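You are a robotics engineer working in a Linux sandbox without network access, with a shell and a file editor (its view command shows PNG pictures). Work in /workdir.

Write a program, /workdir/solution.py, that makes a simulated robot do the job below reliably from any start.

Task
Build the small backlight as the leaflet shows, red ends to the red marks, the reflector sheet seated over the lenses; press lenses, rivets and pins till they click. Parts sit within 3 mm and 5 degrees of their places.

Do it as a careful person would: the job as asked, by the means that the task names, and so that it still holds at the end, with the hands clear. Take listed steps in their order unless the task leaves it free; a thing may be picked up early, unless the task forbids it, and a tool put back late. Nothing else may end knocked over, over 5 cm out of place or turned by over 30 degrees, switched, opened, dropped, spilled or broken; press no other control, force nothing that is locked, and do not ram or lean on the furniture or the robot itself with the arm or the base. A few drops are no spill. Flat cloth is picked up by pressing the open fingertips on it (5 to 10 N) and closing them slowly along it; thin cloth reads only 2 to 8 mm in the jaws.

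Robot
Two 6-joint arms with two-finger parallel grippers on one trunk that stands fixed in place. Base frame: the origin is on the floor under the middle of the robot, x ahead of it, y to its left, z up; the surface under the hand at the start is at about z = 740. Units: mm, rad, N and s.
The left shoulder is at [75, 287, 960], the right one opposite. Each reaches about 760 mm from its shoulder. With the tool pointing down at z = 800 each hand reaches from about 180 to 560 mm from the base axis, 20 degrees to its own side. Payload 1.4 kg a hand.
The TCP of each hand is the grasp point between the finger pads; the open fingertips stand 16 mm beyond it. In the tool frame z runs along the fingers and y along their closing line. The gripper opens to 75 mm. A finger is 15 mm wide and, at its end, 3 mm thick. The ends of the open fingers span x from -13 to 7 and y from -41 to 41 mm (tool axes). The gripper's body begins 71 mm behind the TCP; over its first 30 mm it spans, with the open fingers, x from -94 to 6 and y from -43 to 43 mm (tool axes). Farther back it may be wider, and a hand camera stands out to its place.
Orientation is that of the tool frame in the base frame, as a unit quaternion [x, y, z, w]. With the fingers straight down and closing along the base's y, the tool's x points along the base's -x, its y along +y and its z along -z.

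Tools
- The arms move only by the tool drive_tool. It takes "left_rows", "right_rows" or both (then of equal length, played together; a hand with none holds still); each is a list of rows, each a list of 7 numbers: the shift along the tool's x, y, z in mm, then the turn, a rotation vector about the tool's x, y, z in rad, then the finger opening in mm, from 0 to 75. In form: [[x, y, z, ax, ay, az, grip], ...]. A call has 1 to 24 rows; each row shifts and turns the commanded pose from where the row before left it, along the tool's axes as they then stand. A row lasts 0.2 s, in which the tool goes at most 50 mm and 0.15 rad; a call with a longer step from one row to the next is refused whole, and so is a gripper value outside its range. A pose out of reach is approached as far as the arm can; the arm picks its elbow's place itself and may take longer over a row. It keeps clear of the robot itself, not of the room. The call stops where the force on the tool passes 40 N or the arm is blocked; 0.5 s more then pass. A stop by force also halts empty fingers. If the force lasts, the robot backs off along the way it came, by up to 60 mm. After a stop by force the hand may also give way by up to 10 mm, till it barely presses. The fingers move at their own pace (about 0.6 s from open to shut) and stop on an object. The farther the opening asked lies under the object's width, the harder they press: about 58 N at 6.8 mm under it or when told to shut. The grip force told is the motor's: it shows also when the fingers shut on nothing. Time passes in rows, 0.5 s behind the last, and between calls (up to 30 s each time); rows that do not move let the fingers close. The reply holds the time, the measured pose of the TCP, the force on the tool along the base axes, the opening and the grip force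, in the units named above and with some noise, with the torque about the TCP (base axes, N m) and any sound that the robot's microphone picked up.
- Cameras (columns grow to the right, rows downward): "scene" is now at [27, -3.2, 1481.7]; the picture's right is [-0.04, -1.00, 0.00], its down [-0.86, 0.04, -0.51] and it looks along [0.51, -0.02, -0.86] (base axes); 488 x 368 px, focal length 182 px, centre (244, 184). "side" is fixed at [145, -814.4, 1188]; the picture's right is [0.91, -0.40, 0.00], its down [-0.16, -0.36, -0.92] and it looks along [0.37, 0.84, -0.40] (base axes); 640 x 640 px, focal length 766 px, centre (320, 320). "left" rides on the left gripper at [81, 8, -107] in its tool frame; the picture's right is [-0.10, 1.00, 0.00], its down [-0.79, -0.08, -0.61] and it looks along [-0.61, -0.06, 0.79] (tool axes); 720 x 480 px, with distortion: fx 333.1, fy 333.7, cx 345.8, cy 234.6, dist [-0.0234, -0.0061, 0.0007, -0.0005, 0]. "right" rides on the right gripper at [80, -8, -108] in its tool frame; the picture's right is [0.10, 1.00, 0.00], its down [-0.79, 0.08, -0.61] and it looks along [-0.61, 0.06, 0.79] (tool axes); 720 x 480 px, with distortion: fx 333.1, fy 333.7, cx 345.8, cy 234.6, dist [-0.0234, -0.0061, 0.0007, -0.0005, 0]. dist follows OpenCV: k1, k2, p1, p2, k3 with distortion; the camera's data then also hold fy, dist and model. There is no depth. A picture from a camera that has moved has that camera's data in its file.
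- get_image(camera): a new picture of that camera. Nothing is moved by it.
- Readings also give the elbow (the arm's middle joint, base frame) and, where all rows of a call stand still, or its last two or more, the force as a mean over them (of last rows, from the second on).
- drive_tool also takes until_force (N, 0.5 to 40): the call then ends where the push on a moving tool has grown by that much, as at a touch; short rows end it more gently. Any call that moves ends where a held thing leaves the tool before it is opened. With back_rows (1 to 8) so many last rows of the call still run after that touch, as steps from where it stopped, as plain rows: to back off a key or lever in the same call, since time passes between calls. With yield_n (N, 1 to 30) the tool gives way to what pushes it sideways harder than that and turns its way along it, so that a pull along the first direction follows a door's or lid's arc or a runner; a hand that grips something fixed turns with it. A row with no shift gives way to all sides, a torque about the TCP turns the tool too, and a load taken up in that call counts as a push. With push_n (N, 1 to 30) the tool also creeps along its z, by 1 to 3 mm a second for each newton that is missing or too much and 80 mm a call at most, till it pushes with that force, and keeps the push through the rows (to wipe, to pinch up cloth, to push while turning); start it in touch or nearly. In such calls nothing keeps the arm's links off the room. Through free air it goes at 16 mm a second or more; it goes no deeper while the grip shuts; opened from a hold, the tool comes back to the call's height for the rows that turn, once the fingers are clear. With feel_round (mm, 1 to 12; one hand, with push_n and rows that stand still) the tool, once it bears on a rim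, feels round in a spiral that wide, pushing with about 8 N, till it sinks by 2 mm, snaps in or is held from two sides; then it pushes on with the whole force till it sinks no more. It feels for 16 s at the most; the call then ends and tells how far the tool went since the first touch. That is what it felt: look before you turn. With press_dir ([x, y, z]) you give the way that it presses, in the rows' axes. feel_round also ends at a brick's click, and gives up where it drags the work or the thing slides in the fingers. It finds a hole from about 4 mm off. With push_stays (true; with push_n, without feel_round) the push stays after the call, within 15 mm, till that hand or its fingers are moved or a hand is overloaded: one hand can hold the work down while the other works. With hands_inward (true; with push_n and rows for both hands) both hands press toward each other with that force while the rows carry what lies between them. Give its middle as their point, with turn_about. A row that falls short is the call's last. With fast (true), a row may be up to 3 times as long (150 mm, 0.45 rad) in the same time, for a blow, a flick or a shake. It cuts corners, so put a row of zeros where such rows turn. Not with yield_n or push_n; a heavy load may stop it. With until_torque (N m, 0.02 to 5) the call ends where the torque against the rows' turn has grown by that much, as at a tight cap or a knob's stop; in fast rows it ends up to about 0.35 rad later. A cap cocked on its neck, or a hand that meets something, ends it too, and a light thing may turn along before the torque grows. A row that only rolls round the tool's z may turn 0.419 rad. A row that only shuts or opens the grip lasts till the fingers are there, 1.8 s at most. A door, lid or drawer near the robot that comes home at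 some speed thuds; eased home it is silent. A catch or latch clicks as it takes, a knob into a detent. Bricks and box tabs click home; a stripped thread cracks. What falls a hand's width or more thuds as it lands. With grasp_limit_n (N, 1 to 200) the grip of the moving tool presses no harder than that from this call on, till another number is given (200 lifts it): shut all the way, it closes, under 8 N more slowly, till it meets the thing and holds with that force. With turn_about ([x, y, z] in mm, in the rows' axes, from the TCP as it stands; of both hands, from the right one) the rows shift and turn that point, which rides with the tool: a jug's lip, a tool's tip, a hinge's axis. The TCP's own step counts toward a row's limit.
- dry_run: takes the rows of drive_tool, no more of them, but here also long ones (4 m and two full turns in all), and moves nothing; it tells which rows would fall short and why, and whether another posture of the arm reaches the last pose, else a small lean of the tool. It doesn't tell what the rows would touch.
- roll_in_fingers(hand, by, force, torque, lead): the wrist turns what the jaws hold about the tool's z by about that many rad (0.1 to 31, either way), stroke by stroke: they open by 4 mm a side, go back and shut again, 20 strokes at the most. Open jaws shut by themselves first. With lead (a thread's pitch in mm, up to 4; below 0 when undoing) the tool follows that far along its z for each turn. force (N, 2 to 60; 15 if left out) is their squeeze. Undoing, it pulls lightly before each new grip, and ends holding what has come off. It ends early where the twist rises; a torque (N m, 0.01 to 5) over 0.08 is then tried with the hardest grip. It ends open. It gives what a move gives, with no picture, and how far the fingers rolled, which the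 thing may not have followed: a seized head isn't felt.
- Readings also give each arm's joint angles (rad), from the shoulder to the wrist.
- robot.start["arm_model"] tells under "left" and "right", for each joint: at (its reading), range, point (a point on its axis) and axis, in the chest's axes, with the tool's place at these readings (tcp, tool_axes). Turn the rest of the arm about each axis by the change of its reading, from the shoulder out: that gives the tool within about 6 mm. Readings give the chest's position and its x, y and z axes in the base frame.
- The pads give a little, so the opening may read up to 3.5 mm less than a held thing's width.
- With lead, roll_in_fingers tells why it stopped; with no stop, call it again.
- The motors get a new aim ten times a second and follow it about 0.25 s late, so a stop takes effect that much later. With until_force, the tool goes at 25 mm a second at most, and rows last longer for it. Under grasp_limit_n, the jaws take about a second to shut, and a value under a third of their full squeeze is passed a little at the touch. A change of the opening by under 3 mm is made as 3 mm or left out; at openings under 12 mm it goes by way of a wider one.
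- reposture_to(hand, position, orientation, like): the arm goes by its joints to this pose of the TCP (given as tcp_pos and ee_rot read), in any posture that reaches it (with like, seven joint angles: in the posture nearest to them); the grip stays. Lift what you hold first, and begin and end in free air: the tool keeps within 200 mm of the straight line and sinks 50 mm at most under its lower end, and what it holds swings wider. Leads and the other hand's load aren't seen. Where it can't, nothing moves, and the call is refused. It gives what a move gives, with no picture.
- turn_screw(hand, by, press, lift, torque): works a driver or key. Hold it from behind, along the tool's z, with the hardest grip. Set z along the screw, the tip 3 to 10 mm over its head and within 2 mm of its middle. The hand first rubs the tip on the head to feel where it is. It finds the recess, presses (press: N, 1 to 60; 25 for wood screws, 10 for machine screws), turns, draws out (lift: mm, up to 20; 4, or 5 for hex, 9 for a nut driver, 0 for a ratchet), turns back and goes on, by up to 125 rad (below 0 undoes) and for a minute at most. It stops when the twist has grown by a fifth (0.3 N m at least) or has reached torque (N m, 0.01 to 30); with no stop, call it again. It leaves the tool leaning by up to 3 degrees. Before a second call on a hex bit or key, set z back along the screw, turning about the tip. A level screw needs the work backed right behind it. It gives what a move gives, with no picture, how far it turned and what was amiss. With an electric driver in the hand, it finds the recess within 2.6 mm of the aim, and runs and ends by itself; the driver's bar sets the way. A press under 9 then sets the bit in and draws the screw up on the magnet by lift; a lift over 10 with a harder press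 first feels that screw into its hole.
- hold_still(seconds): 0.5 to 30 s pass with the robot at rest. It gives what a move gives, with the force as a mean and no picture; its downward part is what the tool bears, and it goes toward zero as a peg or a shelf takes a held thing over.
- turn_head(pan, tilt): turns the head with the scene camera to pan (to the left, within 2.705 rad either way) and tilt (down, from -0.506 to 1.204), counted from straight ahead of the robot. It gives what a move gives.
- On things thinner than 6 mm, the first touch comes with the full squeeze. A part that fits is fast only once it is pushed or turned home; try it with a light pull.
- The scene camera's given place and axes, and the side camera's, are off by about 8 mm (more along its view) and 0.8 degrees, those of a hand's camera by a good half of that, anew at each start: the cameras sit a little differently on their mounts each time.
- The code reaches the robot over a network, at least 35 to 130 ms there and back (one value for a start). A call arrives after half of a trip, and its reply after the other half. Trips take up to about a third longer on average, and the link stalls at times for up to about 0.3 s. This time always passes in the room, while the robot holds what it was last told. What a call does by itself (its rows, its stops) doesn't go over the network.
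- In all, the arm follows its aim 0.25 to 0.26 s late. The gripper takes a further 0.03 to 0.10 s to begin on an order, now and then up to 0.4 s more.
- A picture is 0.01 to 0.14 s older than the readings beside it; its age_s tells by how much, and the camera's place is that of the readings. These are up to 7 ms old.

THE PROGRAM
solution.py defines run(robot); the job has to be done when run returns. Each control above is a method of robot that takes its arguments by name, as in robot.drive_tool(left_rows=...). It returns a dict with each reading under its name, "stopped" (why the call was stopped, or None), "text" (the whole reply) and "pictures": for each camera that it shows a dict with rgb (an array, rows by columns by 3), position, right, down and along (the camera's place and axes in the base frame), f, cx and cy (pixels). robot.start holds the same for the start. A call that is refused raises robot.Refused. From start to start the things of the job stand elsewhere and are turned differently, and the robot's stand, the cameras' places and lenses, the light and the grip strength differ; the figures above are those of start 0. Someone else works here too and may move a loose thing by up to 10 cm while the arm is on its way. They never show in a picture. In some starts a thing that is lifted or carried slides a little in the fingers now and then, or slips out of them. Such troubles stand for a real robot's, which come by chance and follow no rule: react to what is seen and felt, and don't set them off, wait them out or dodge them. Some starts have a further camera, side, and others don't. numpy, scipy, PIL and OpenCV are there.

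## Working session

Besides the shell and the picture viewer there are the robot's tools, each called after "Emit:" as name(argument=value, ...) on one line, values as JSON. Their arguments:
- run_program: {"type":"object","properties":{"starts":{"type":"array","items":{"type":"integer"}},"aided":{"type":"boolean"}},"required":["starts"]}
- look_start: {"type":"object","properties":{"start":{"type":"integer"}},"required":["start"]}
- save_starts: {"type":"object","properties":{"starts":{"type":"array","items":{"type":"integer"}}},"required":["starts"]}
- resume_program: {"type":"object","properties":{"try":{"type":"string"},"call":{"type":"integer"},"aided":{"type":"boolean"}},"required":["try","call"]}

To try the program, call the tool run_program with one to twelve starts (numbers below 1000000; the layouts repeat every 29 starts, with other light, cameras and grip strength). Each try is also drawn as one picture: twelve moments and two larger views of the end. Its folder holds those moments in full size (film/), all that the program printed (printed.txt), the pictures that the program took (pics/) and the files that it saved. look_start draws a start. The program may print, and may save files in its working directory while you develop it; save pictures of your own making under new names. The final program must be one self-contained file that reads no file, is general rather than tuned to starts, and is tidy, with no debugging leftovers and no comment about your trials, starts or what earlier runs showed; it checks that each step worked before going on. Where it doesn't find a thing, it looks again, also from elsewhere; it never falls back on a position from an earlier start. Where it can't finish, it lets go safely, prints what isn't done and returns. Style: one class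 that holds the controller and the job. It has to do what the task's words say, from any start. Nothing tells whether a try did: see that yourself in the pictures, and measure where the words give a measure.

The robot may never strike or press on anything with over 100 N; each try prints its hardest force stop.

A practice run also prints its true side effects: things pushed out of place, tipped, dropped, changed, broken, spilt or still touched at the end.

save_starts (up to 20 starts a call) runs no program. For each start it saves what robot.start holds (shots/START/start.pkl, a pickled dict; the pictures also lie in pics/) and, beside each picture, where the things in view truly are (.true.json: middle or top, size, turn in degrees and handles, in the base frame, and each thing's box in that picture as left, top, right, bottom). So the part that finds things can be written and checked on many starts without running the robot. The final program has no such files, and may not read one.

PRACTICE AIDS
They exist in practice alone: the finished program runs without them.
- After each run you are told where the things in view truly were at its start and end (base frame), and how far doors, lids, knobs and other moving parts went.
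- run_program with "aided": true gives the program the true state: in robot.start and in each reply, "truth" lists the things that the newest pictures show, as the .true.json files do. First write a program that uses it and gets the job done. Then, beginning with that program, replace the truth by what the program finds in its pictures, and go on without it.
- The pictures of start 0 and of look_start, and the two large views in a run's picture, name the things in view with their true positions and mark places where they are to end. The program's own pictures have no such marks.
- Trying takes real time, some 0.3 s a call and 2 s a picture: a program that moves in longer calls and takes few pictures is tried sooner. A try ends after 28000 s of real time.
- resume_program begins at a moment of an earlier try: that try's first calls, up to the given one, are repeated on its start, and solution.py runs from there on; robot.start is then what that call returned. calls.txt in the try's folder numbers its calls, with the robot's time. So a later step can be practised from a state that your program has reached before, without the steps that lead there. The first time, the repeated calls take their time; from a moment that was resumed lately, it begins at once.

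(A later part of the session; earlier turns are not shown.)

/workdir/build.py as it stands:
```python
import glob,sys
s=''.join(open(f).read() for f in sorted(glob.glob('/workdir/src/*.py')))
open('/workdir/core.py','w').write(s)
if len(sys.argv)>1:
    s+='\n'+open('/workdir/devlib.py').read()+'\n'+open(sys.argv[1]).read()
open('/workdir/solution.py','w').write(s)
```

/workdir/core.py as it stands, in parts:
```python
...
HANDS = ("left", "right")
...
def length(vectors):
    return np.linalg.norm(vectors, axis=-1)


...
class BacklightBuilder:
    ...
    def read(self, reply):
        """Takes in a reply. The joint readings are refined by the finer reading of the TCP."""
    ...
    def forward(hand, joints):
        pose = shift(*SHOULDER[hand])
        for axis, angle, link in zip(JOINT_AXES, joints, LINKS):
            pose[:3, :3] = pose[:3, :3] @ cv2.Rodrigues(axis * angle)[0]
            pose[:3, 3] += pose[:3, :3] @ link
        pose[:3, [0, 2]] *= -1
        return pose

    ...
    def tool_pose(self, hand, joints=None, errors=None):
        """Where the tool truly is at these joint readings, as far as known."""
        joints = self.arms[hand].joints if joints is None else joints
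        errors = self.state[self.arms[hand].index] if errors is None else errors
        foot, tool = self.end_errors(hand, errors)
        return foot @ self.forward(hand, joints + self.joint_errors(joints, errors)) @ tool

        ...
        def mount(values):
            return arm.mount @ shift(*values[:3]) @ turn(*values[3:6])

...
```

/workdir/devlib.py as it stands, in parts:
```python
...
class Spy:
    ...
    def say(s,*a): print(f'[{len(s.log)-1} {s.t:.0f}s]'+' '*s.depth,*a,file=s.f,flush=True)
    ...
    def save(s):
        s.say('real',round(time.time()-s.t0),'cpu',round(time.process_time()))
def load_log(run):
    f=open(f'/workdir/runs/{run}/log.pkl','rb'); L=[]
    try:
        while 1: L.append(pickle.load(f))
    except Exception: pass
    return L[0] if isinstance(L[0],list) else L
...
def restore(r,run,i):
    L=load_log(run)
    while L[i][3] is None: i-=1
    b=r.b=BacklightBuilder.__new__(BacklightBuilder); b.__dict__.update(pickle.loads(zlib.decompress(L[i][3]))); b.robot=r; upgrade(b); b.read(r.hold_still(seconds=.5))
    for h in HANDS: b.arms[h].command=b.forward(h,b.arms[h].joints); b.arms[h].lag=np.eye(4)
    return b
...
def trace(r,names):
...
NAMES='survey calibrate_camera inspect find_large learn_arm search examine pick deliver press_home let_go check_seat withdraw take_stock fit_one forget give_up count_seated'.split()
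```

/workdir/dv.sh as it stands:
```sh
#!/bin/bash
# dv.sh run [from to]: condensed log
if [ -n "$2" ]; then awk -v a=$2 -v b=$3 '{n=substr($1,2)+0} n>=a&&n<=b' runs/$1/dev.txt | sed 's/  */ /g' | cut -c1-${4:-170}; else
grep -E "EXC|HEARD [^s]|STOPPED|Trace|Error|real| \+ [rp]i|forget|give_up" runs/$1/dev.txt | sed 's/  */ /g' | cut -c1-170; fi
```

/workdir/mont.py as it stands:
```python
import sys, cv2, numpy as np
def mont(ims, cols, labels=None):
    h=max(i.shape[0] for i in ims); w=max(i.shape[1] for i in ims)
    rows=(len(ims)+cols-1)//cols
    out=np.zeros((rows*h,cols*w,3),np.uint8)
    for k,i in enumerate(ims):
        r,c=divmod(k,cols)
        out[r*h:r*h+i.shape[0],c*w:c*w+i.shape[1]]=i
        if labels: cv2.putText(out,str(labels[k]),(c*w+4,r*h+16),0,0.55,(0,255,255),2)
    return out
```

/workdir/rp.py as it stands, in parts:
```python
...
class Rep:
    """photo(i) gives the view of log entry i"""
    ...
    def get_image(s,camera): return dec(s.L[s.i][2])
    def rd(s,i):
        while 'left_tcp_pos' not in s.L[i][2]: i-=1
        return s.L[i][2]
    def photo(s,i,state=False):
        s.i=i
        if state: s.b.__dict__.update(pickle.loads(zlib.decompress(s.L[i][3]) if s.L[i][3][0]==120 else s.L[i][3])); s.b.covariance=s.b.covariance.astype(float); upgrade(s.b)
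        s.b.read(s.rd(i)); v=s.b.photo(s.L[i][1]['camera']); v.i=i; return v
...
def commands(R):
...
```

View /workdir/tmp/m.png

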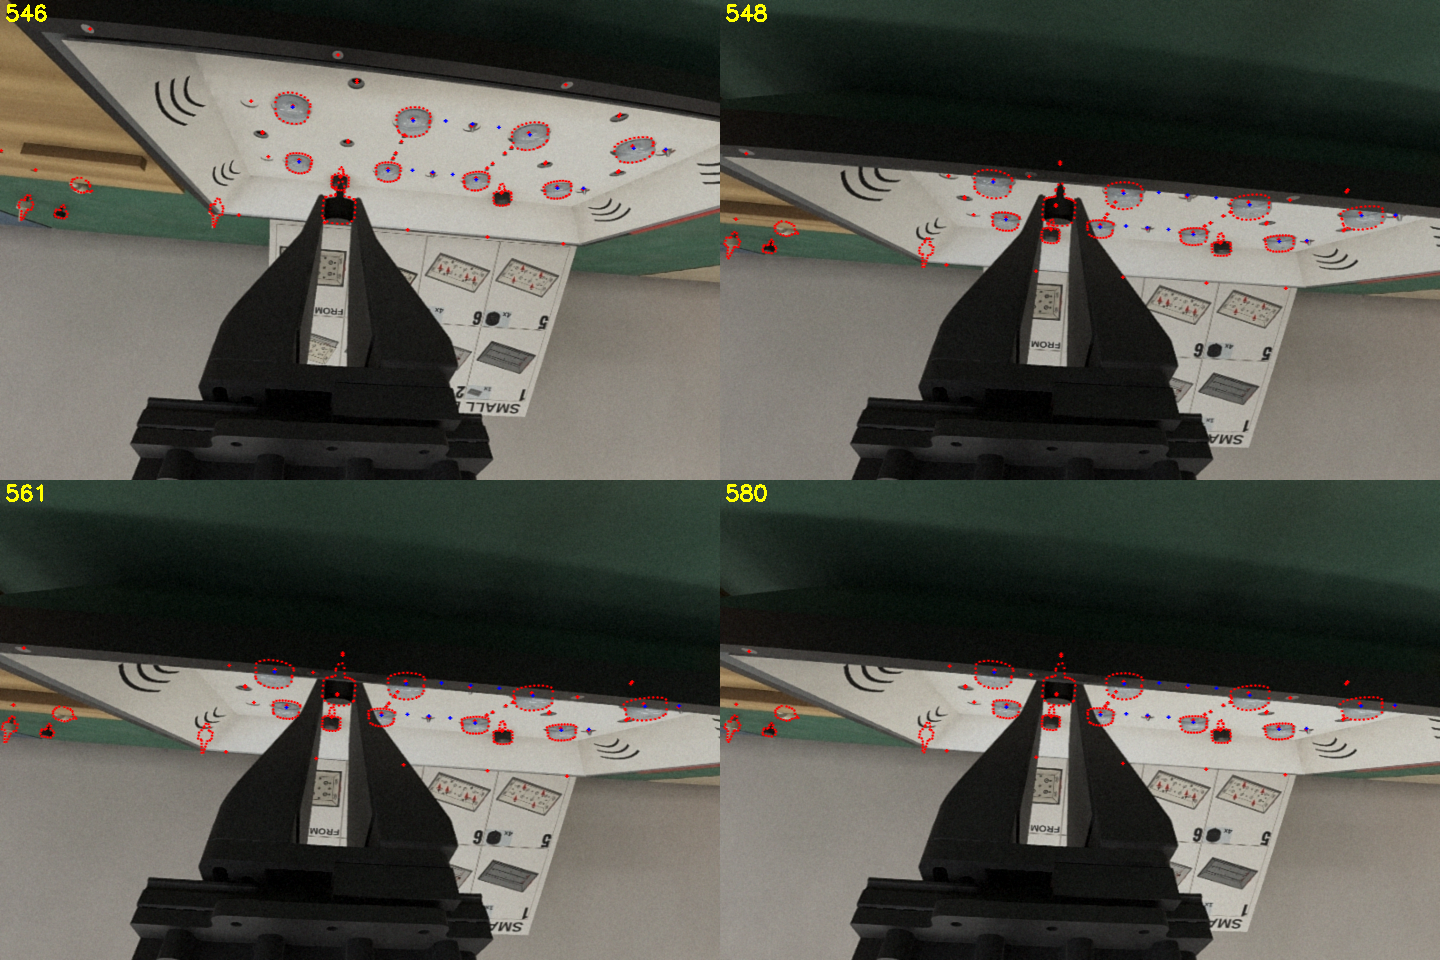

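```bash
cd /workdir && ./dv.sh 027_start131 535 544 150; cat > tmp/b1.py <<'E'
from rp import *
R=Rep('027_start131'); b=R.b
for i in (546,580,615,616,618,620):
    print(i,R.L[i][0],[(t['name'][-5:],t['centre'],t['tilt']) for t in R.L[i][2].get('truth',[]) if abs(t['centre'][0]-440)<50 and abs(t['centre'][1]-60)<80])
for i in (595,596): print(R.L[i][2]['heard'])
for c in commands(R):
    if 536<=c.i<=543 or 607<=c.i<=612: print(c.i,'cmd',np.degrees(c.c[1:4]),'d',np.degrees(c.c-c.c0)[1:4],'q',np.degrees(c.q[1:4]),'err',np.degrees(c.q-c.c)[1:4],'tcp err',(b.forward(c.h,c.q)-b.forward(c.h,c.c))[:3,3])
E
cd tmp && PYTHONPATH=$PYTHONPATH:.:.. python3 b1.py
```

```text
[535 872s] look right ('rivet', True) pin#26:60/0.30/d2.6 rivet#27:86/0.43/d0.9 rivet#24:72/0.54/d1.5
[536 875s] mv [ 719.8 -241.8 757.4] miss [-1.4 -1.4 -0.1] F [-1.3 0.2 0.55] w 26.5
[537 875s] look right ('rivet', True) pin#25:74/0.40/d1.5 pin#26:56/0.49/d1.8 rivet#27:71/0.58/d0.2 rivet#24:74/0.40/d0.6
[538 877s] mv [ 719.9 -240.9 754.4] miss [1.2 0.4 1.8] F [-6.39 -0.32 0.85] w 26.5
[539 878s] mv [ 719.9 -240.9 754.4] miss [-0.1 -0.3 -1.4] F [-0.22 0.14 0.11] w 26.5
[540 879s] mv [ 719.9 -240.9 754.4] miss [-0.3 -0.2 -1.3] F [ 4.19 0.95 -0.89] w 26.5
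[541 880s] mv [ 719.9 -240.9 754.4] miss [ 0.9 -0.2 1.5] F [-4.86 -0.05 0.61] w 26.5
[542 882s] mv [ 719.9 -240.9 754.4] miss [-2. -0.9 -2.7] F [ 4.93 0.48 -0.6 ] w 26.5
[543 883s] grip (0, 50) 12.1 [ 717.8 -241.5 751.2]
[544 885s] mv [ 717.8 -241.5 791.2] miss [-0.2 -0.3 -1.1] F [ 0.35 0.14 -1.72] w 12.5
[544 885s] deliver right rivet#24[ 716.6 -242. 778.6]y-1t0 cost5.8 lean40 -> (70.0, -59.0, 3.5)
546 get_image [('t pan', [484.0, 127.0, 759.0], 0), ('strip', [450.0, 126.0, 751.0], 0), ('sheet', [485.0, 126.0, 764.0], 0), (' lens', [450.0, 91.0, 755.0], 0), (' lens', [449.0, 23.0, 755.0], 0), ('rivet', [425.0, 52.0, 814.0], 1)]
580 get_image [('t pan', [484.0, 128.0, 759.0], 0), ('strip', [450.0, 126.0, 751.0], 0), ('sheet', [486.0, 126.0, 765.0], 0), (' lens', [450.0, 91.0, 755.0], 0), (' lens', [449.0, 23.0, 755.0], 0), ('rivet', [425.0, 56.0, 764.0], 2)]
615 drive_tool [('t pan', [484.0, 128.0, 759.0], 0), ('strip', [450.0, 126.0, 751.0], 0), ('sheet', [486.0, 126.0, 765.0], 0), (' lens', [450.0, 91.0, 755.0], 0), (' lens', [449.0, 23.0, 755.0], 0), ('rivet', [429.0, 54.0, 760.0], 0)]
616 get_image [('t pan', [484.0, 128.0, 759.0], 0), ('strip', [450.0, 126.0, 751.0], 0), ('sheet', [486.0, 126.0, 765.0], 0), (' lens', [450.0, 91.0, 755.0], 0), (' lens', [449.0, 23.0, 755.0], 0), ('rivet', [429.0, 54.0, 760.0], 0)]
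618 get_image [('t pan', [484.0, 128.0, 759.0], 0), ('strip', [450.0, 126.0, 751.0], 0), ('sheet', [486.0, 126.0, 765.0], 0), (' lens', [450.0, 91.0, 755.0], 0), (' lens', [449.0, 23.0, 755.0], 0), ('rivet', [429.0, 54.0, 760.0], 0)]
620 get_image [('t pan', [484.0, 128.0, 759.0], 0), ('strip', [450.0, 126.0, 751.0], 0), ('sheet', [486.0, 126.0, 765.0], 0), (' lens', [450.0, 91.0, 755.0], 0), (' lens', [449.0, 23.0, 755.0], 0), ('rivet', [429.0, 54.0, 760.0], 0)]
pop
snap
536 cmd [ 68.87 -39.62 -75.13] d [ 3.98  3.67 -7.59] q [ 68.76 -39.38 -75.34] err [-0.11  0.25 -0.2 ] tcp err [-0.32  2.01  0.06]
538 cmd [ 69.82 -40.57 -75.36] d [ 0.95 -0.95 -0.22] q [ 69.91 -41.05 -75.15] err [ 0.09 -0.48  0.21] tcp err [1.   2.25 1.68]
539 cmd [ 69.68 -40.06 -75.65] d [-0.14  0.51 -0.3 ] q [ 69.97 -40.54 -75.53] err [ 0.3  -0.48  0.12] tcp err [ 0.74  1.72 -0.38]
540 cmd [ 69.53 -40.05 -75.6 ] d [-0.15  0.01  0.05] q [ 69.93 -40.49 -75.5 ] err [ 0.4  -0.44  0.1 ] tcp err [ 0.36  1.47 -1.68]
541 cmd [ 69.46 -40.07 -75.58] d [-0.07 -0.02  0.02] q [ 69.86 -40.9  -75.21] err [ 0.4  -0.83  0.38] tcp err [1.22 1.3  0.2 ]
542 cmd [ 69.45 -39.79 -75.78] d [-0.01  0.28 -0.2 ] q [ 69.82 -40.09 -75.46] err [ 0.36 -0.3   0.32] tcp err [-0.86  0.48 -2.81]
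543 cmd [ 69.45 -39.79 -75.78] d [-0.  0.  0.] q [ 69.65 -39.56 -75.99] err [ 0.2   0.23 -0.21] tcp err [-1.06  0.87 -3.3 ]
607 cmd [ 79.41 -56.2  -76.89] d [ 5.23  3.74 -8.35] q [ 79.47 -55.95 -77.3 ] err [ 0.06  0.25 -0.41] tcp err [ 0.14 -0.05 -1.28]
609 cmd [ 77.81 -52.71 -79.29] d [-1.61  3.49 -2.39] q [ 77.59 -51.2  -80.08] err [-0.21  1.51 -0.79] tcp err [-2.97  0.13 -6.13]
610 cmd [ 78.03 -53.67 -78.97] d [ 0.23 -0.96  0.31] q [ 77.22 -51.85 -79.94] err [-0.81  1.82 -0.97] tcp err [-1.8  -0.56 -0.86]
611 cmd [ 78.43 -53.87 -78.86] d [ 0.4  -0.2   0.11] q [ 77.45 -51.74 -80.12] err [-0.98  2.13 -1.26] tcp err [-1.57 -0.24 -0.14]
612 cmd [ 78.43 -53.87 -78.86] d [0. 0. 0.] q [ 77.45 -51.74 -80.12] err [-0.98  2.12 -1.27] tcp err [-1.57 -0.34 -0.14]
```

```bash
cd /workdir && cat > tmp/b1.py <<'E'
from rp import *
R=Rep('027_start131'); b=R.b
for i in (546,580,616):
    print(i,R.L[i][0],[(t['name'][-4:],*map(int,t['centre']),t['yaw']) for t in R.L[i][2].get('truth',[]) if t['centre'][1]>0])
for i in (600,602,604,606,608,616,632):
    print(i,R.L[i][0],[(t['name'][-4:],*map(int,t['centre']),t['tilt']) for t in R.L[i][2].get('truth',[]) if t['centre'][1]<0])
E
cd tmp && PYTHONPATH=$PYTHONPATH:.:.. python3 b1.py; cd ..; python3 sh.py 027_start131 600 602 608 632
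```

```text
546 get_image [(' pan', 484, 127, 759, -90.0), ('trip', 518, 126, 751, -90.0), ('trip', 450, 126, 751, -90.0), ('heet', 485, 126, 764, -90.0), ('lens', 518, 91, 755, -60.0), ('lens', 518, 161, 755, -40.0), ('lens', 450, 91, 755, -61.0), ('lens', 518, 23, 755, -60.0), ('lens', 519, 229, 755, -40.0), ('lens', 450, 229, 755, -40.0), ('lens', 450, 161, 755, -21.0), ('lens', 449, 23, 755, -71.0), ('ivet', 543, 56, 753, 148.0), ('ivet', 425, 52, 814, -155.0), ('ivet', 543, 196, 753, -34.0)]
580 get_image [(' pan', 484, 128, 759, -90.0), ('trip', 518, 126, 751, -90.0), ('trip', 450, 126, 751, -90.0), ('heet', 486, 126, 765, -90.0), ('lens', 518, 91, 755, -60.0), ('lens', 518, 161, 755, -40.0), ('lens', 450, 91, 755, -61.0), ('lens', 518, 23, 755, -60.0), ('lens', 519, 229, 755, -40.0), ('lens', 451, 229, 755, -40.0), ('lens', 450, 161, 755, -21.0), ('lens', 449, 23, 755, -71.0), ('ivet', 543, 56, 753, 148.0), ('ivet', 425, 56, 764, -156.0), ('ivet', 543, 196, 753, -33.0)]
616 get_image [(' pan', 484, 128, 759, -90.0), ('trip', 518, 126, 751, -90.0), ('trip', 450, 126, 751, -90.0), ('heet', 486, 126, 765, -90.0), ('lens', 518, 91, 755, -60.0), ('lens', 518, 161, 755, -40.0), ('lens', 450, 91, 755, -61.0), ('lens', 518, 23, 755, -60.0), ('lens', 519, 229, 755, -40.0), ('lens', 451, 229, 755, -40.0), ('lens', 450, 161, 755, -21.0), ('lens', 449, 23, 755, -71.0), ('ivet', 543, 56, 753, 148.0), ('ivet', 429, 54, 760, -156.0), ('ivet', 543, 196, 753, -33.0)]
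600 get_image [('ivet', 762, -329, 749, 0)]
602 get_image [('ivet', 762, -329, 749, 0)]
604 get_image [('ivet', 762, -329, 749, 0)]
606 get_image [('ivet', 762, -329, 749, 0)]
608 get_image [('ivet', 762, -329, 749, 0)]
616 get_image [('ivet', 781, -319, 749, 180)]
632 get_image [('ivet', 781, -319, 749, 180)]
```

View /workdir/tmp/m.png

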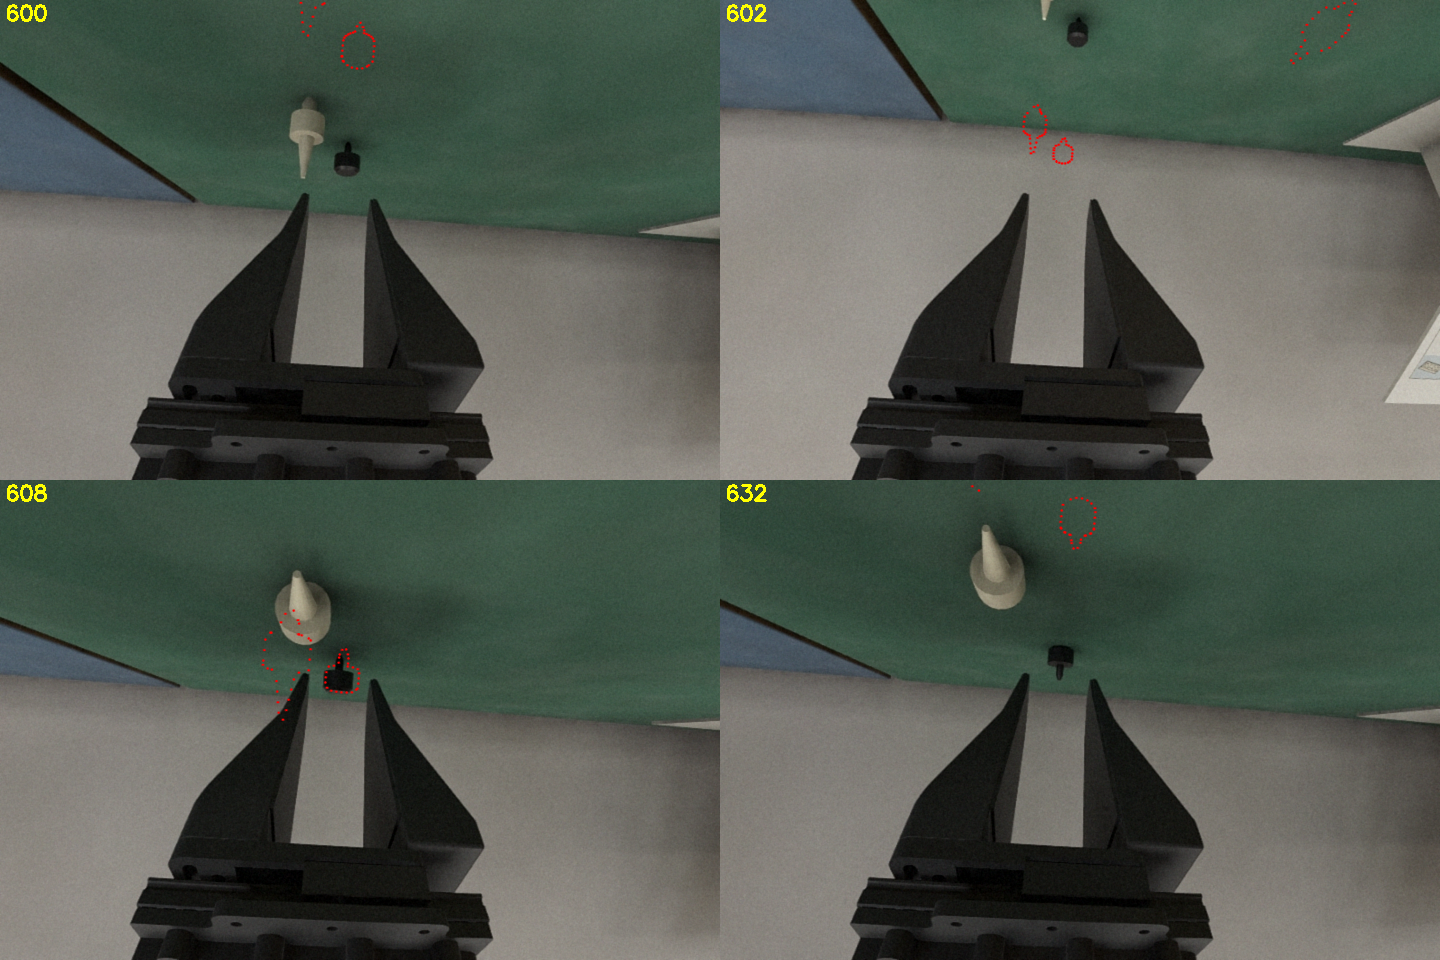

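```bash
cd /workdir && cat > tmp/b1.py <<'E'
from rp import *
R=Rep('027_start131'); b=R.b
m={h:b.arms[h].mount.copy() for h in HANDS}
for i in R.pics:
    h=R.L[i][1]['camera']; b.read(R.rd(i)); c=(b.forward(h,b.arms[h].joints)@m[h])[:3,3]; d=np.array(R.L[i][2]['pictures'][h]['position'])-c
    if length(d)>1 or 598<i<610: print(i,d,R.L[i][2]['pictures'][h]['age_s'],np.degrees(b.arms[h].joints),len(R.L[i-1][1].get(h+'_rows',[])),R.rd(i)['time_s'])
print(R.L[599][2]['text'][:1500])
for c in commands(R):
    if 598<=c.i<=607 or 625<=c.i<=634: print(c.i,c.n,'cmd',np.degrees(c.c),'q',np.degrees(c.q),'tcp err',(b.forward(c.h,c.q)-b.forward(c.h,c.c))[:3,3])
E
cd tmp && PYTHONPATH=$PYTHONPATH:.:.. python3 b1.py
```

```text
600 [-0.52 -0.25 -0.12] 0.046 [ -2.62  72.36 -56.32 -70.73  -1.3   -5.22] 17 956.3
602 [ 0.88 -0.09  1.13] 0.047 [ -2.48  51.59 -22.44 -73.42  -0.    -4.18] 5 958.5
604 [ 0.03 -0.34 -0.14] 0.025 [-10.3   64.52 -41.5  -67.69 -25.72 -32.88] 6 960.8
606 [-0.46  0.13 -0.76] 0.047 [ -2.41  71.86 -55.09 -71.74  -1.48  -5.33] 6 963.2
608 [-0.32 -0.15 -0.51] 0.041 [ -2.42  79.47 -55.95 -77.3   -1.19  -5.1 ] 7 965.6
626 [-0.85  0.06 -2.82] 0.03 [ -1.49  76.56 -59.81 -76.58  -0.62  -4.58] 6 1012.6
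632 [-0.43 -0.2  -1.13] 0.025 [ -1.62  78.05 -62.94 -74.62  -0.9   -5.1 ] 4 1019.0
641 [-1.01  0.08 -0.63] 0.021 [ -1.78  76.83 -60.11 -76.24  -1.19  -4.81] 21 1052.0
647 [-0.89 -0.25 -2.9 ] 0.029 [ -1.58  76.16 -59.58 -77.27  -1.2   -4.81] 4 1058.4
662 [-0.41 -0.22  1.37] 0.043 [ -1.86  76.84 -60.1  -76.64  -1.43  -5.5 ] 4 1099.0
time_s: 956.3
left_tcp_pos: [161.0, 517.8, 988.9]
left_ee_rot: [-0.539, 0.842, 0.0, 0.0]
left_wrist_force: [0.7, 0.5, 0.0]
left_mean force: [0.18, 0.22, 0.07]
left_wrist_torque: [0.01, -0.02, 0.0]
left_width: 23.4
left_grip_force: 0.1
left_joint angles: [-1.138, 0.045, 0.0, 1.744, 1.353, 1.571, 0.0]
left_elbow: [72.8, 329.1, 1223.9]
right_tcp_pos: [753.7, -332.0, 855.3]
right_ee_rot: [-0.025, 0.888, -0.022, 0.458]
right_wrist_force: [-9.9, 0.7, 1.4]
right_mean force: [-9.28, -0.31, 1.06]
right_wrist_torque: [-0.06, -0.06, -0.04]
right_width: 26.1
right_grip_force: 0.1
right_joint angles: [-0.045, 1.262, 0.0, 0.588, 0.337, 1.548, -0.091]
right_elbow: [331.0, -312.2, 1040.2]
right joints allow a turn about the tool's z of: [2.094, -1.92]
chest position: [-0.1, -0.0, 960.1]
chest axes: [[1.0, 0.0, 0.0], [0.0, 1.0, 0.0], [0.0, 0.0, 1.0]]
head pan, tilt: [-0.04, 1.047]
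598 5 cmd [ 53.66  41.37   1.42 -74.89  32.11  42.72] q [ 53.8   41.34   1.84 -75.04  32.    42.79] tcp err [-2.19 -0.31 -1.9 ]
599 17 cmd [ -2.53  73.72 -58.92 -68.94  -1.52  -5.22] q [ -2.62  72.36 -56.32 -70.73  -1.3   -5.22] tcp err [-0.39 -1.77  2.17]
601 5 cmd [ -2.6   52.17 -23.68 -74.48  -0.02  -4.02] q [ -2.48  51.59 -22.44 -73.42  -0.    -4.18] tcp err [-8.38  1.55 -4.91]
603 6 cmd [-10.42  65.47 -43.16 -66.6  -25.85 -32.93] q [-10.3   64.52 -41.5  -67.69 -25.72 -32.88] tcp err [-0.88  1.23  1.73]
605 6 cmd [ -2.49  74.18 -59.94 -68.54  -1.34  -5.13] q [ -2.41  71.86 -55.09 -71.74  -1.48  -5.33] tcp err [-1.36  1.26  1.12]
607 7 cmd [ -2.42  79.41 -56.2  -76.89  -1.2   -5.11] q [ -2.42  79.47 -55.95 -77.3   -1.19  -5.1 ] tcp err [ 0.14 -0.05 -1.28]
625 6 cmd [ -1.56  78.16 -62.48 -73.97  -0.7   -4.51] q [ -1.49  76.56 -59.81 -76.58  -0.62  -4.58] tcp err [2.52 0.46 7.37]
627 5 cmd [ -1.78  58.18 -33.02 -71.2    0.13  -3.99] q [ -1.89  58.81 -32.8  -70.51  -0.1   -4.18] tcp err [-4.66 -0.61 -9.9 ]
629 5 cmd [ -5.76  63.97 -37.32 -76.16 -13.21 -17.69] q [ -5.77  63.35 -36.43 -76.49 -13.08 -17.71] tcp err [-1.31 -0.32  1.54]
631 4 cmd [ -1.54  78.25 -62.67 -73.85  -0.87  -4.66] q [ -1.62  78.05 -62.94 -74.62  -0.9   -5.1 ] tcp err [ 3.33 -1.34  6.94]
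633 7 cmd [ -1.4   83.84 -59.15 -82.05  -0.77  -4.38] q [ -1.45  79.14 -58.12 -75.67  -0.6   -4.93] tcp err [-8.75 -1.2  29.14]
634 5 cmd [ -1.45  76.99 -61.76 -69.88  -0.61  -4.94] q [ -1.6   75.94 -59.37 -72.06  -0.68  -4.98] tcp err [ 1.16 -1.71  1.32]
```

```bash
cd /workdir && cat > tmp/b1.py <<'E'
from rp import *
R=Rep('027_start131'); b=R.b
for i in (535,537,600,602,604,606,608,626,632):
    v=R.photo(i,True); T=b.tool_pose('right'); e=b.state[b.arms['right'].index]
    print(i,v.camera[:3,3],np.degrees(np.arccos(-T[2,2])).round(1),e[3:6],np.degrees(e[[0,1,2,7,8,9,12,13,14,15,28]]))
E
cd tmp && PYTHONPATH=$PYTHONPATH:.:.. python3 b1.py; cd ..; ls runs/027_start131/pics | tail -32 | head -20; python3 sh.py 027_start131 537 604 606 626
```

```text
535 [ 582.94 -264.55  850.3 ] 40.4 [24.04 -2.61 -3.21] [-0.33 -1.03 -0.05  0.77  0.05  5.12  0.23  0.36  0.77  0.36  0.02]
537 [ 581.01 -268.97  800.89] 39.9 [23.69 -2.49 -3.62] [-0.33 -1.03 -0.05  0.73 -0.02  5.22  0.21  0.35  0.83  0.38  0.09]
600 [ 622.47 -334.99  844.18] 48.5 [22.98 -2.02 -3.56] [-0.38 -1.03 -0.05  0.93 -0.19  5.23  0.12  0.48  0.93  0.69 -0.02]
602 [ 536.11 -328.51  871.57] 38.3 [22.98 -2.02 -3.56] [-0.38 -1.03 -0.05  0.93 -0.19  5.23  0.12  0.48  0.93  0.69 -0.02]
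604 [ 588.81 -428.92  841.26] 45.4 [22.98 -2.02 -3.56] [-0.38 -1.03 -0.05  0.93 -0.19  5.23  0.12  0.48  0.93  0.69 -0.02]
606 [ 622.39 -333.16  842.97] 48.8 [22.83 -2.08 -3.85] [-0.36 -1.04 -0.06  0.93 -0.21  5.27  0.11  0.45  0.91  0.59  0.03]
608 [ 623.89 -333.51  779.27] 47.6 [22.83 -2.08 -3.85] [-0.36 -1.04 -0.06  0.93 -0.21  5.27  0.11  0.45  0.91  0.59  0.03]
626 [ 643.49 -324.21  824.19] 53.6 [22.72 -2.   -3.89] [-0.36 -1.04 -0.05  0.92 -0.21  5.29  0.12  0.45  0.93  0.52  0.04]
632 [ 644.29 -326.33  824.53] 53.2 [22.71 -2.   -3.89] [-0.36 -1.04 -0.05  0.92 -0.21  5.29  0.12  0.45  0.93  0.52  0.04]
677_right.json
677_right.png
679_right.json
679_right.png
681_right.json
681_right.png
683_right.json
683_right.png
687_scene.json
687_scene.png
689_left.json
689_left.png
692_right.json
692_right.png
694_right.json
694_right.png
696_right.json
696_right.png
698_right.json
698_right.png
```

View /workdir/tmp/m.png

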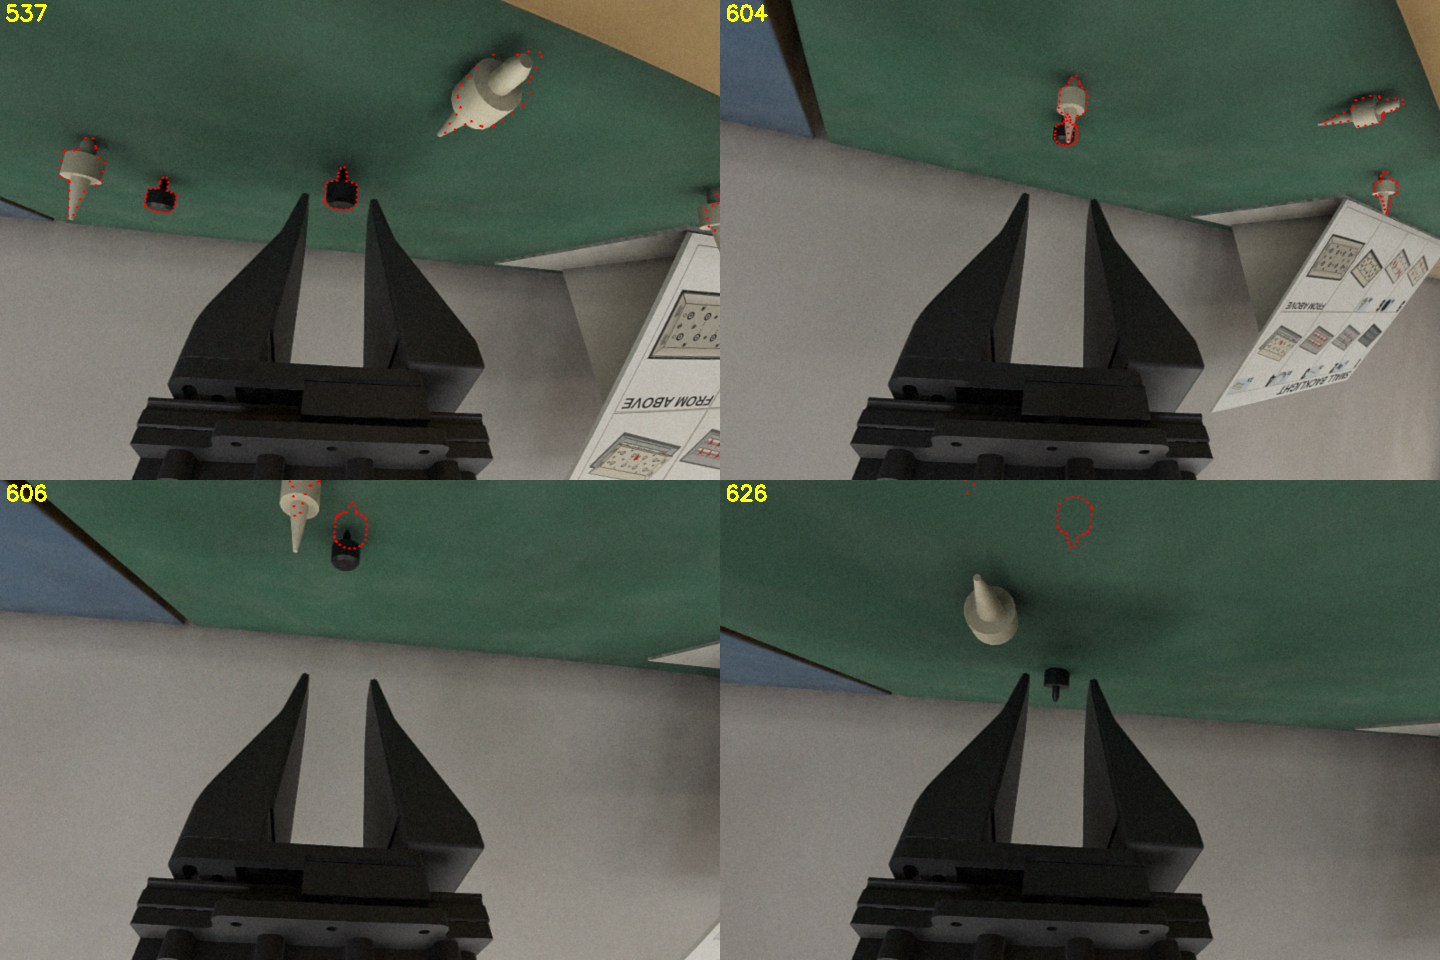

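```bash
cd /workdir && sed -n '597,603p' runs/027_start131/calls.txt | cut -c1-200; cat > tmp/t_res.py <<'E'

def run(robot):
    r=Spy(robot); trace(r,NAMES)
    try:
        for k in range(3): r.get_image(camera='right')
        b=restore(r,'027_start131',600)
        for k in range(3):
            r.get_image(camera='right'); b.read(r.hold_still(seconds=1)); print(b.reading['right_joint angles'],b.reading['right_wrist_force'])
        r.get_image(camera='scene')
    except Exception: r.say(traceback.format_exc()); print(traceback.format_exc())
    r.save()
E
python3 build.py tmp/t_res.py
```

```text
597 948.8 s drive_tool
598 950.4 s drive_tool
599 956.3 s drive_tool
600 956.4 s get_image
601 958.5 s drive_tool
602 958.6 s get_image
603 960.8 s drive_tool
```

Emit:
resume_program(try="027_start131", call=599, aided=true)

```text
start 131: the program ran to its end; ended at 964 s after 11 calls; force stops 0; side effects: none; picture: runs/028_start131/film.png
truly, at the start (base frame, mm): small backlight pan middle [484.0, 128.0, 759.0], turned -90.0 degrees; short backlight strip middle [453.0, -112.0, 765.0], turned -4.0 degrees; short backlight strip middle [449.0, -162.0, 765.0], turned -4.0 degrees; small reflector sheet middle [466.0, 533.0, 753.0], turned 32.0 degrees; clip-on lens middle [301.0, -209.0, 765.0], turned -94.0 degrees; clip-on lens middle [343.0, -211.0, 765.0], turned -94.0 degrees; clip-on lens middle [385.0, -214.0, 765.0], turned -94.0 degrees; clip-on lens middle [427.0, -217.0, 765.0], turned -94.0 degrees; clip-on lens middle [297.0, -258.0, 765.0], turned -94.0 degrees; clip-on lens middle [339.0, -261.0, 765.0], turned -94.0 degrees; clip-on lens middle [381.0, -264.0, 765.0], turned -94.0 degrees; clip-on lens middle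 [423.0, -267.0, 765.0], turned -94.0 degrees; push rivet middle [551.0, -382.0, 749.0], turned 91.0 degrees; push rivet middle [714.0, -242.0, 749.0], turned -145.0 degrees; push rivet middle [481.0, -397.0, 749.0], turned -136.0 degrees; push rivet middle [762.0, -329.0, 749.0], turned 77.0 degrees
truly, at the end (base frame, mm): small backlight pan middle [484.0, 128.0, 759.0], turned -90.0 degrees; short backlight strip middle [518.0, 126.0, 751.0], turned -90.0 degrees; short backlight strip middle [450.0, 126.0, 751.0], turned -90.0 degrees; small reflector sheet middle [486.0, 126.0, 765.0], turned -90.0 degrees; clip-on lens middle [518.0, 91.0, 755.0], turned -60.0 degrees; clip-on lens middle [518.0, 161.0, 755.0], turned -40.0 degrees; clip-on lens middle [450.0, 91.0, 755.0], turned -61.0 degrees; clip-on lens middle [518.0, 23.0, 755.0], turned -60.0 degrees; clip-on lens middle [519.0, 229.0, 755.0], turned -40.0 degrees; clip-on lens middle [451.0, 229.0, 755.0], turned -40.0 degrees; clip-on lens middle [450.0, 161.0, 755.0], turned -21.0 degrees; clip-on lens middle [449.0, 23.0, 755.0], turned -71.0 degrees; push rivet middle [543.0, 56.0, 753.0], turned 148.0 degrees; push rivet middle [429.0, 54.0, 760.0], turned -156.0 degrees; push rivet middle [543.0, 196.0, 753.0], turned -33.0 degrees; push rivet middle [762.0, -329.0, 749.0], turned 77.0 degrees
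[-0.045, 1.264, 0.0, 0.583, 0.339, 1.548, -0.091] [-9.1, 0.6, 0.4]
[-0.045, 1.264, 0.0, 0.581, 0.339, 1.548, -0.091] [-7.6, 0.4, 1.2]
[-0.045, 1.264, 0.0, 0.581, 0.339, 1.548, -0.091] [-7.2, -0.4, -0.1]
```

```bash
cd /workdir && ls runs/028_start131/pics runs/028_start131/film; python3 - <<'E'
import cv2,glob,numpy as np
f=sorted(glob.glob('runs/028_start131/pics/*right.png'))[-6:]
I=[cv2.resize(cv2.imread(x),None,fx=.5,fy=.5,interpolation=cv2.INTER_AREA) for x in f]
cv2.imwrite('tmp/m.png',np.vstack([np.hstack(I[:3]),np.hstack(I[3:])]))
E
```

```text
runs/028_start131/film:
00_0s.png
01_45s.png
02_70s.png
03_135s.png
04_198s.png
05_248s.png
06_346s.png
07_430s.png
08_593s.png
09_821s.png
10_914s.png
11_964s.png

runs/028_start131/pics:
651_right.json
651_right.png
652_right.json
652_right.png
653_right.json
653_right.png
655_right.json
655_right.png
657_right.json
657_right.png
659_right.json
659_right.png
662_scene.json
662_scene.png
```

View /workdir/tmp/m.png

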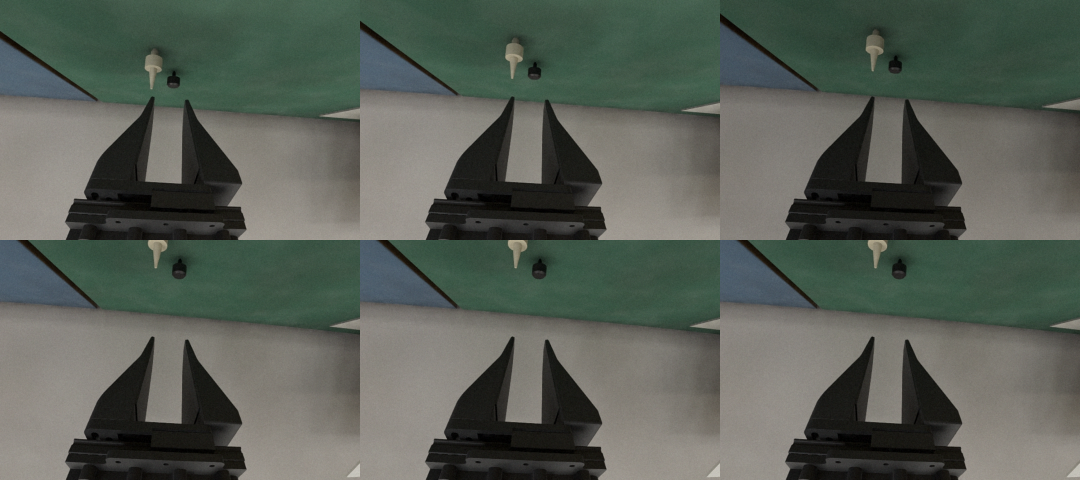

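```bash
cd /workdir && cat > tmp/b1.py <<'E'
from rp import *
for run,idx in (('028_start131',range(1,12)),('027_start131',(537,600,602,604,606,608,626,628,630,632))):
  L=load_log(run)
  for i in idx:
    e=L[i]
    if e[0]=='get_image' and 'right' in e[2]['pictures']:
        p=e[2]['pictures']['right']; print(i,np.array(p['position']),np.array(p['along']),p['age_s'],[{k:v for k,v in t.items() if 'box' in k} for t in e[2]['truth'] if t['centre'][0]>750], e[2]['text'][:100].replace('\n',' '))
print([k for k in p]); print(e[2]['truth'][0])
E
cd tmp && PYTHONPATH=$PYTHONPATH:.:.. python3 b1.py
```

```text
1 [ 620.3 -343.3  852.9] [1.   0.09 0.04] 0.026 [{}] taken
2 [ 620.1 -343.3  852.7] [1.   0.09 0.03] 0.017 [{}] taken
3 [ 620.2 -343.3  852.8] [1.   0.09 0.03] 0.044 [{}] taken
5 [ 620.6 -343.2  853.9] [1.   0.09 0.04] 0.025 [{}] taken
7 [ 620.7 -343.2  853.8] [1.   0.09 0.04] 0.044 [{}] taken
9 [ 620.7 -343.2  853.8] [1.   0.09 0.04] 0.033 [{}] taken
537 [ 580.2 -273.8  806.5] [ 0.96  0.25 -0.12] 0.038 [{}] taken
600 [ 620.1 -343.4  852.7] [1.   0.09 0.03] 0.046 [{}] taken
602 [ 535.  -337.2  877.1] [ 0.99  0.06 -0.14] 0.047 [{}] taken
604 [ 592.4 -438.2  849.5] [ 0.84  0.54 -0.05] 0.025 [{}] taken
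606 [ 620.4 -341.   851.2] [0.99 0.09 0.04] 0.047 [{}] taken
608 [ 622.1 -341.3  787.2] [1.   0.09 0.02] 0.041 [{}] taken
626 [ 641.  -331.9  832.3] [0.99 0.09 0.12] 0.03 [{}] taken
628 [ 557.1 -333.   861.9] [ 0.99  0.07 -0.14] 0.038 [{}] taken
630 [ 588.5 -383.7  840.7] [ 0.95  0.32 -0.04] 0.029 [{}] taken
632 [ 642.3 -334.3  834.3] [0.99 0.1  0.12] 0.025 [{}] taken
['position', 'right', 'down', 'along', 'f', 'cx', 'cy', 'fy', 'dist', 'model', 'age_s', 'rgb']
{'name': 'small backlight pan', 'centre': [484.0, 128.0, 759.0], 'size': [371.0, 218.0, 39.0], 'yaw': -90.0, 'tilt': 0, 'foot_top_z': [740.0, 779.0]}
```

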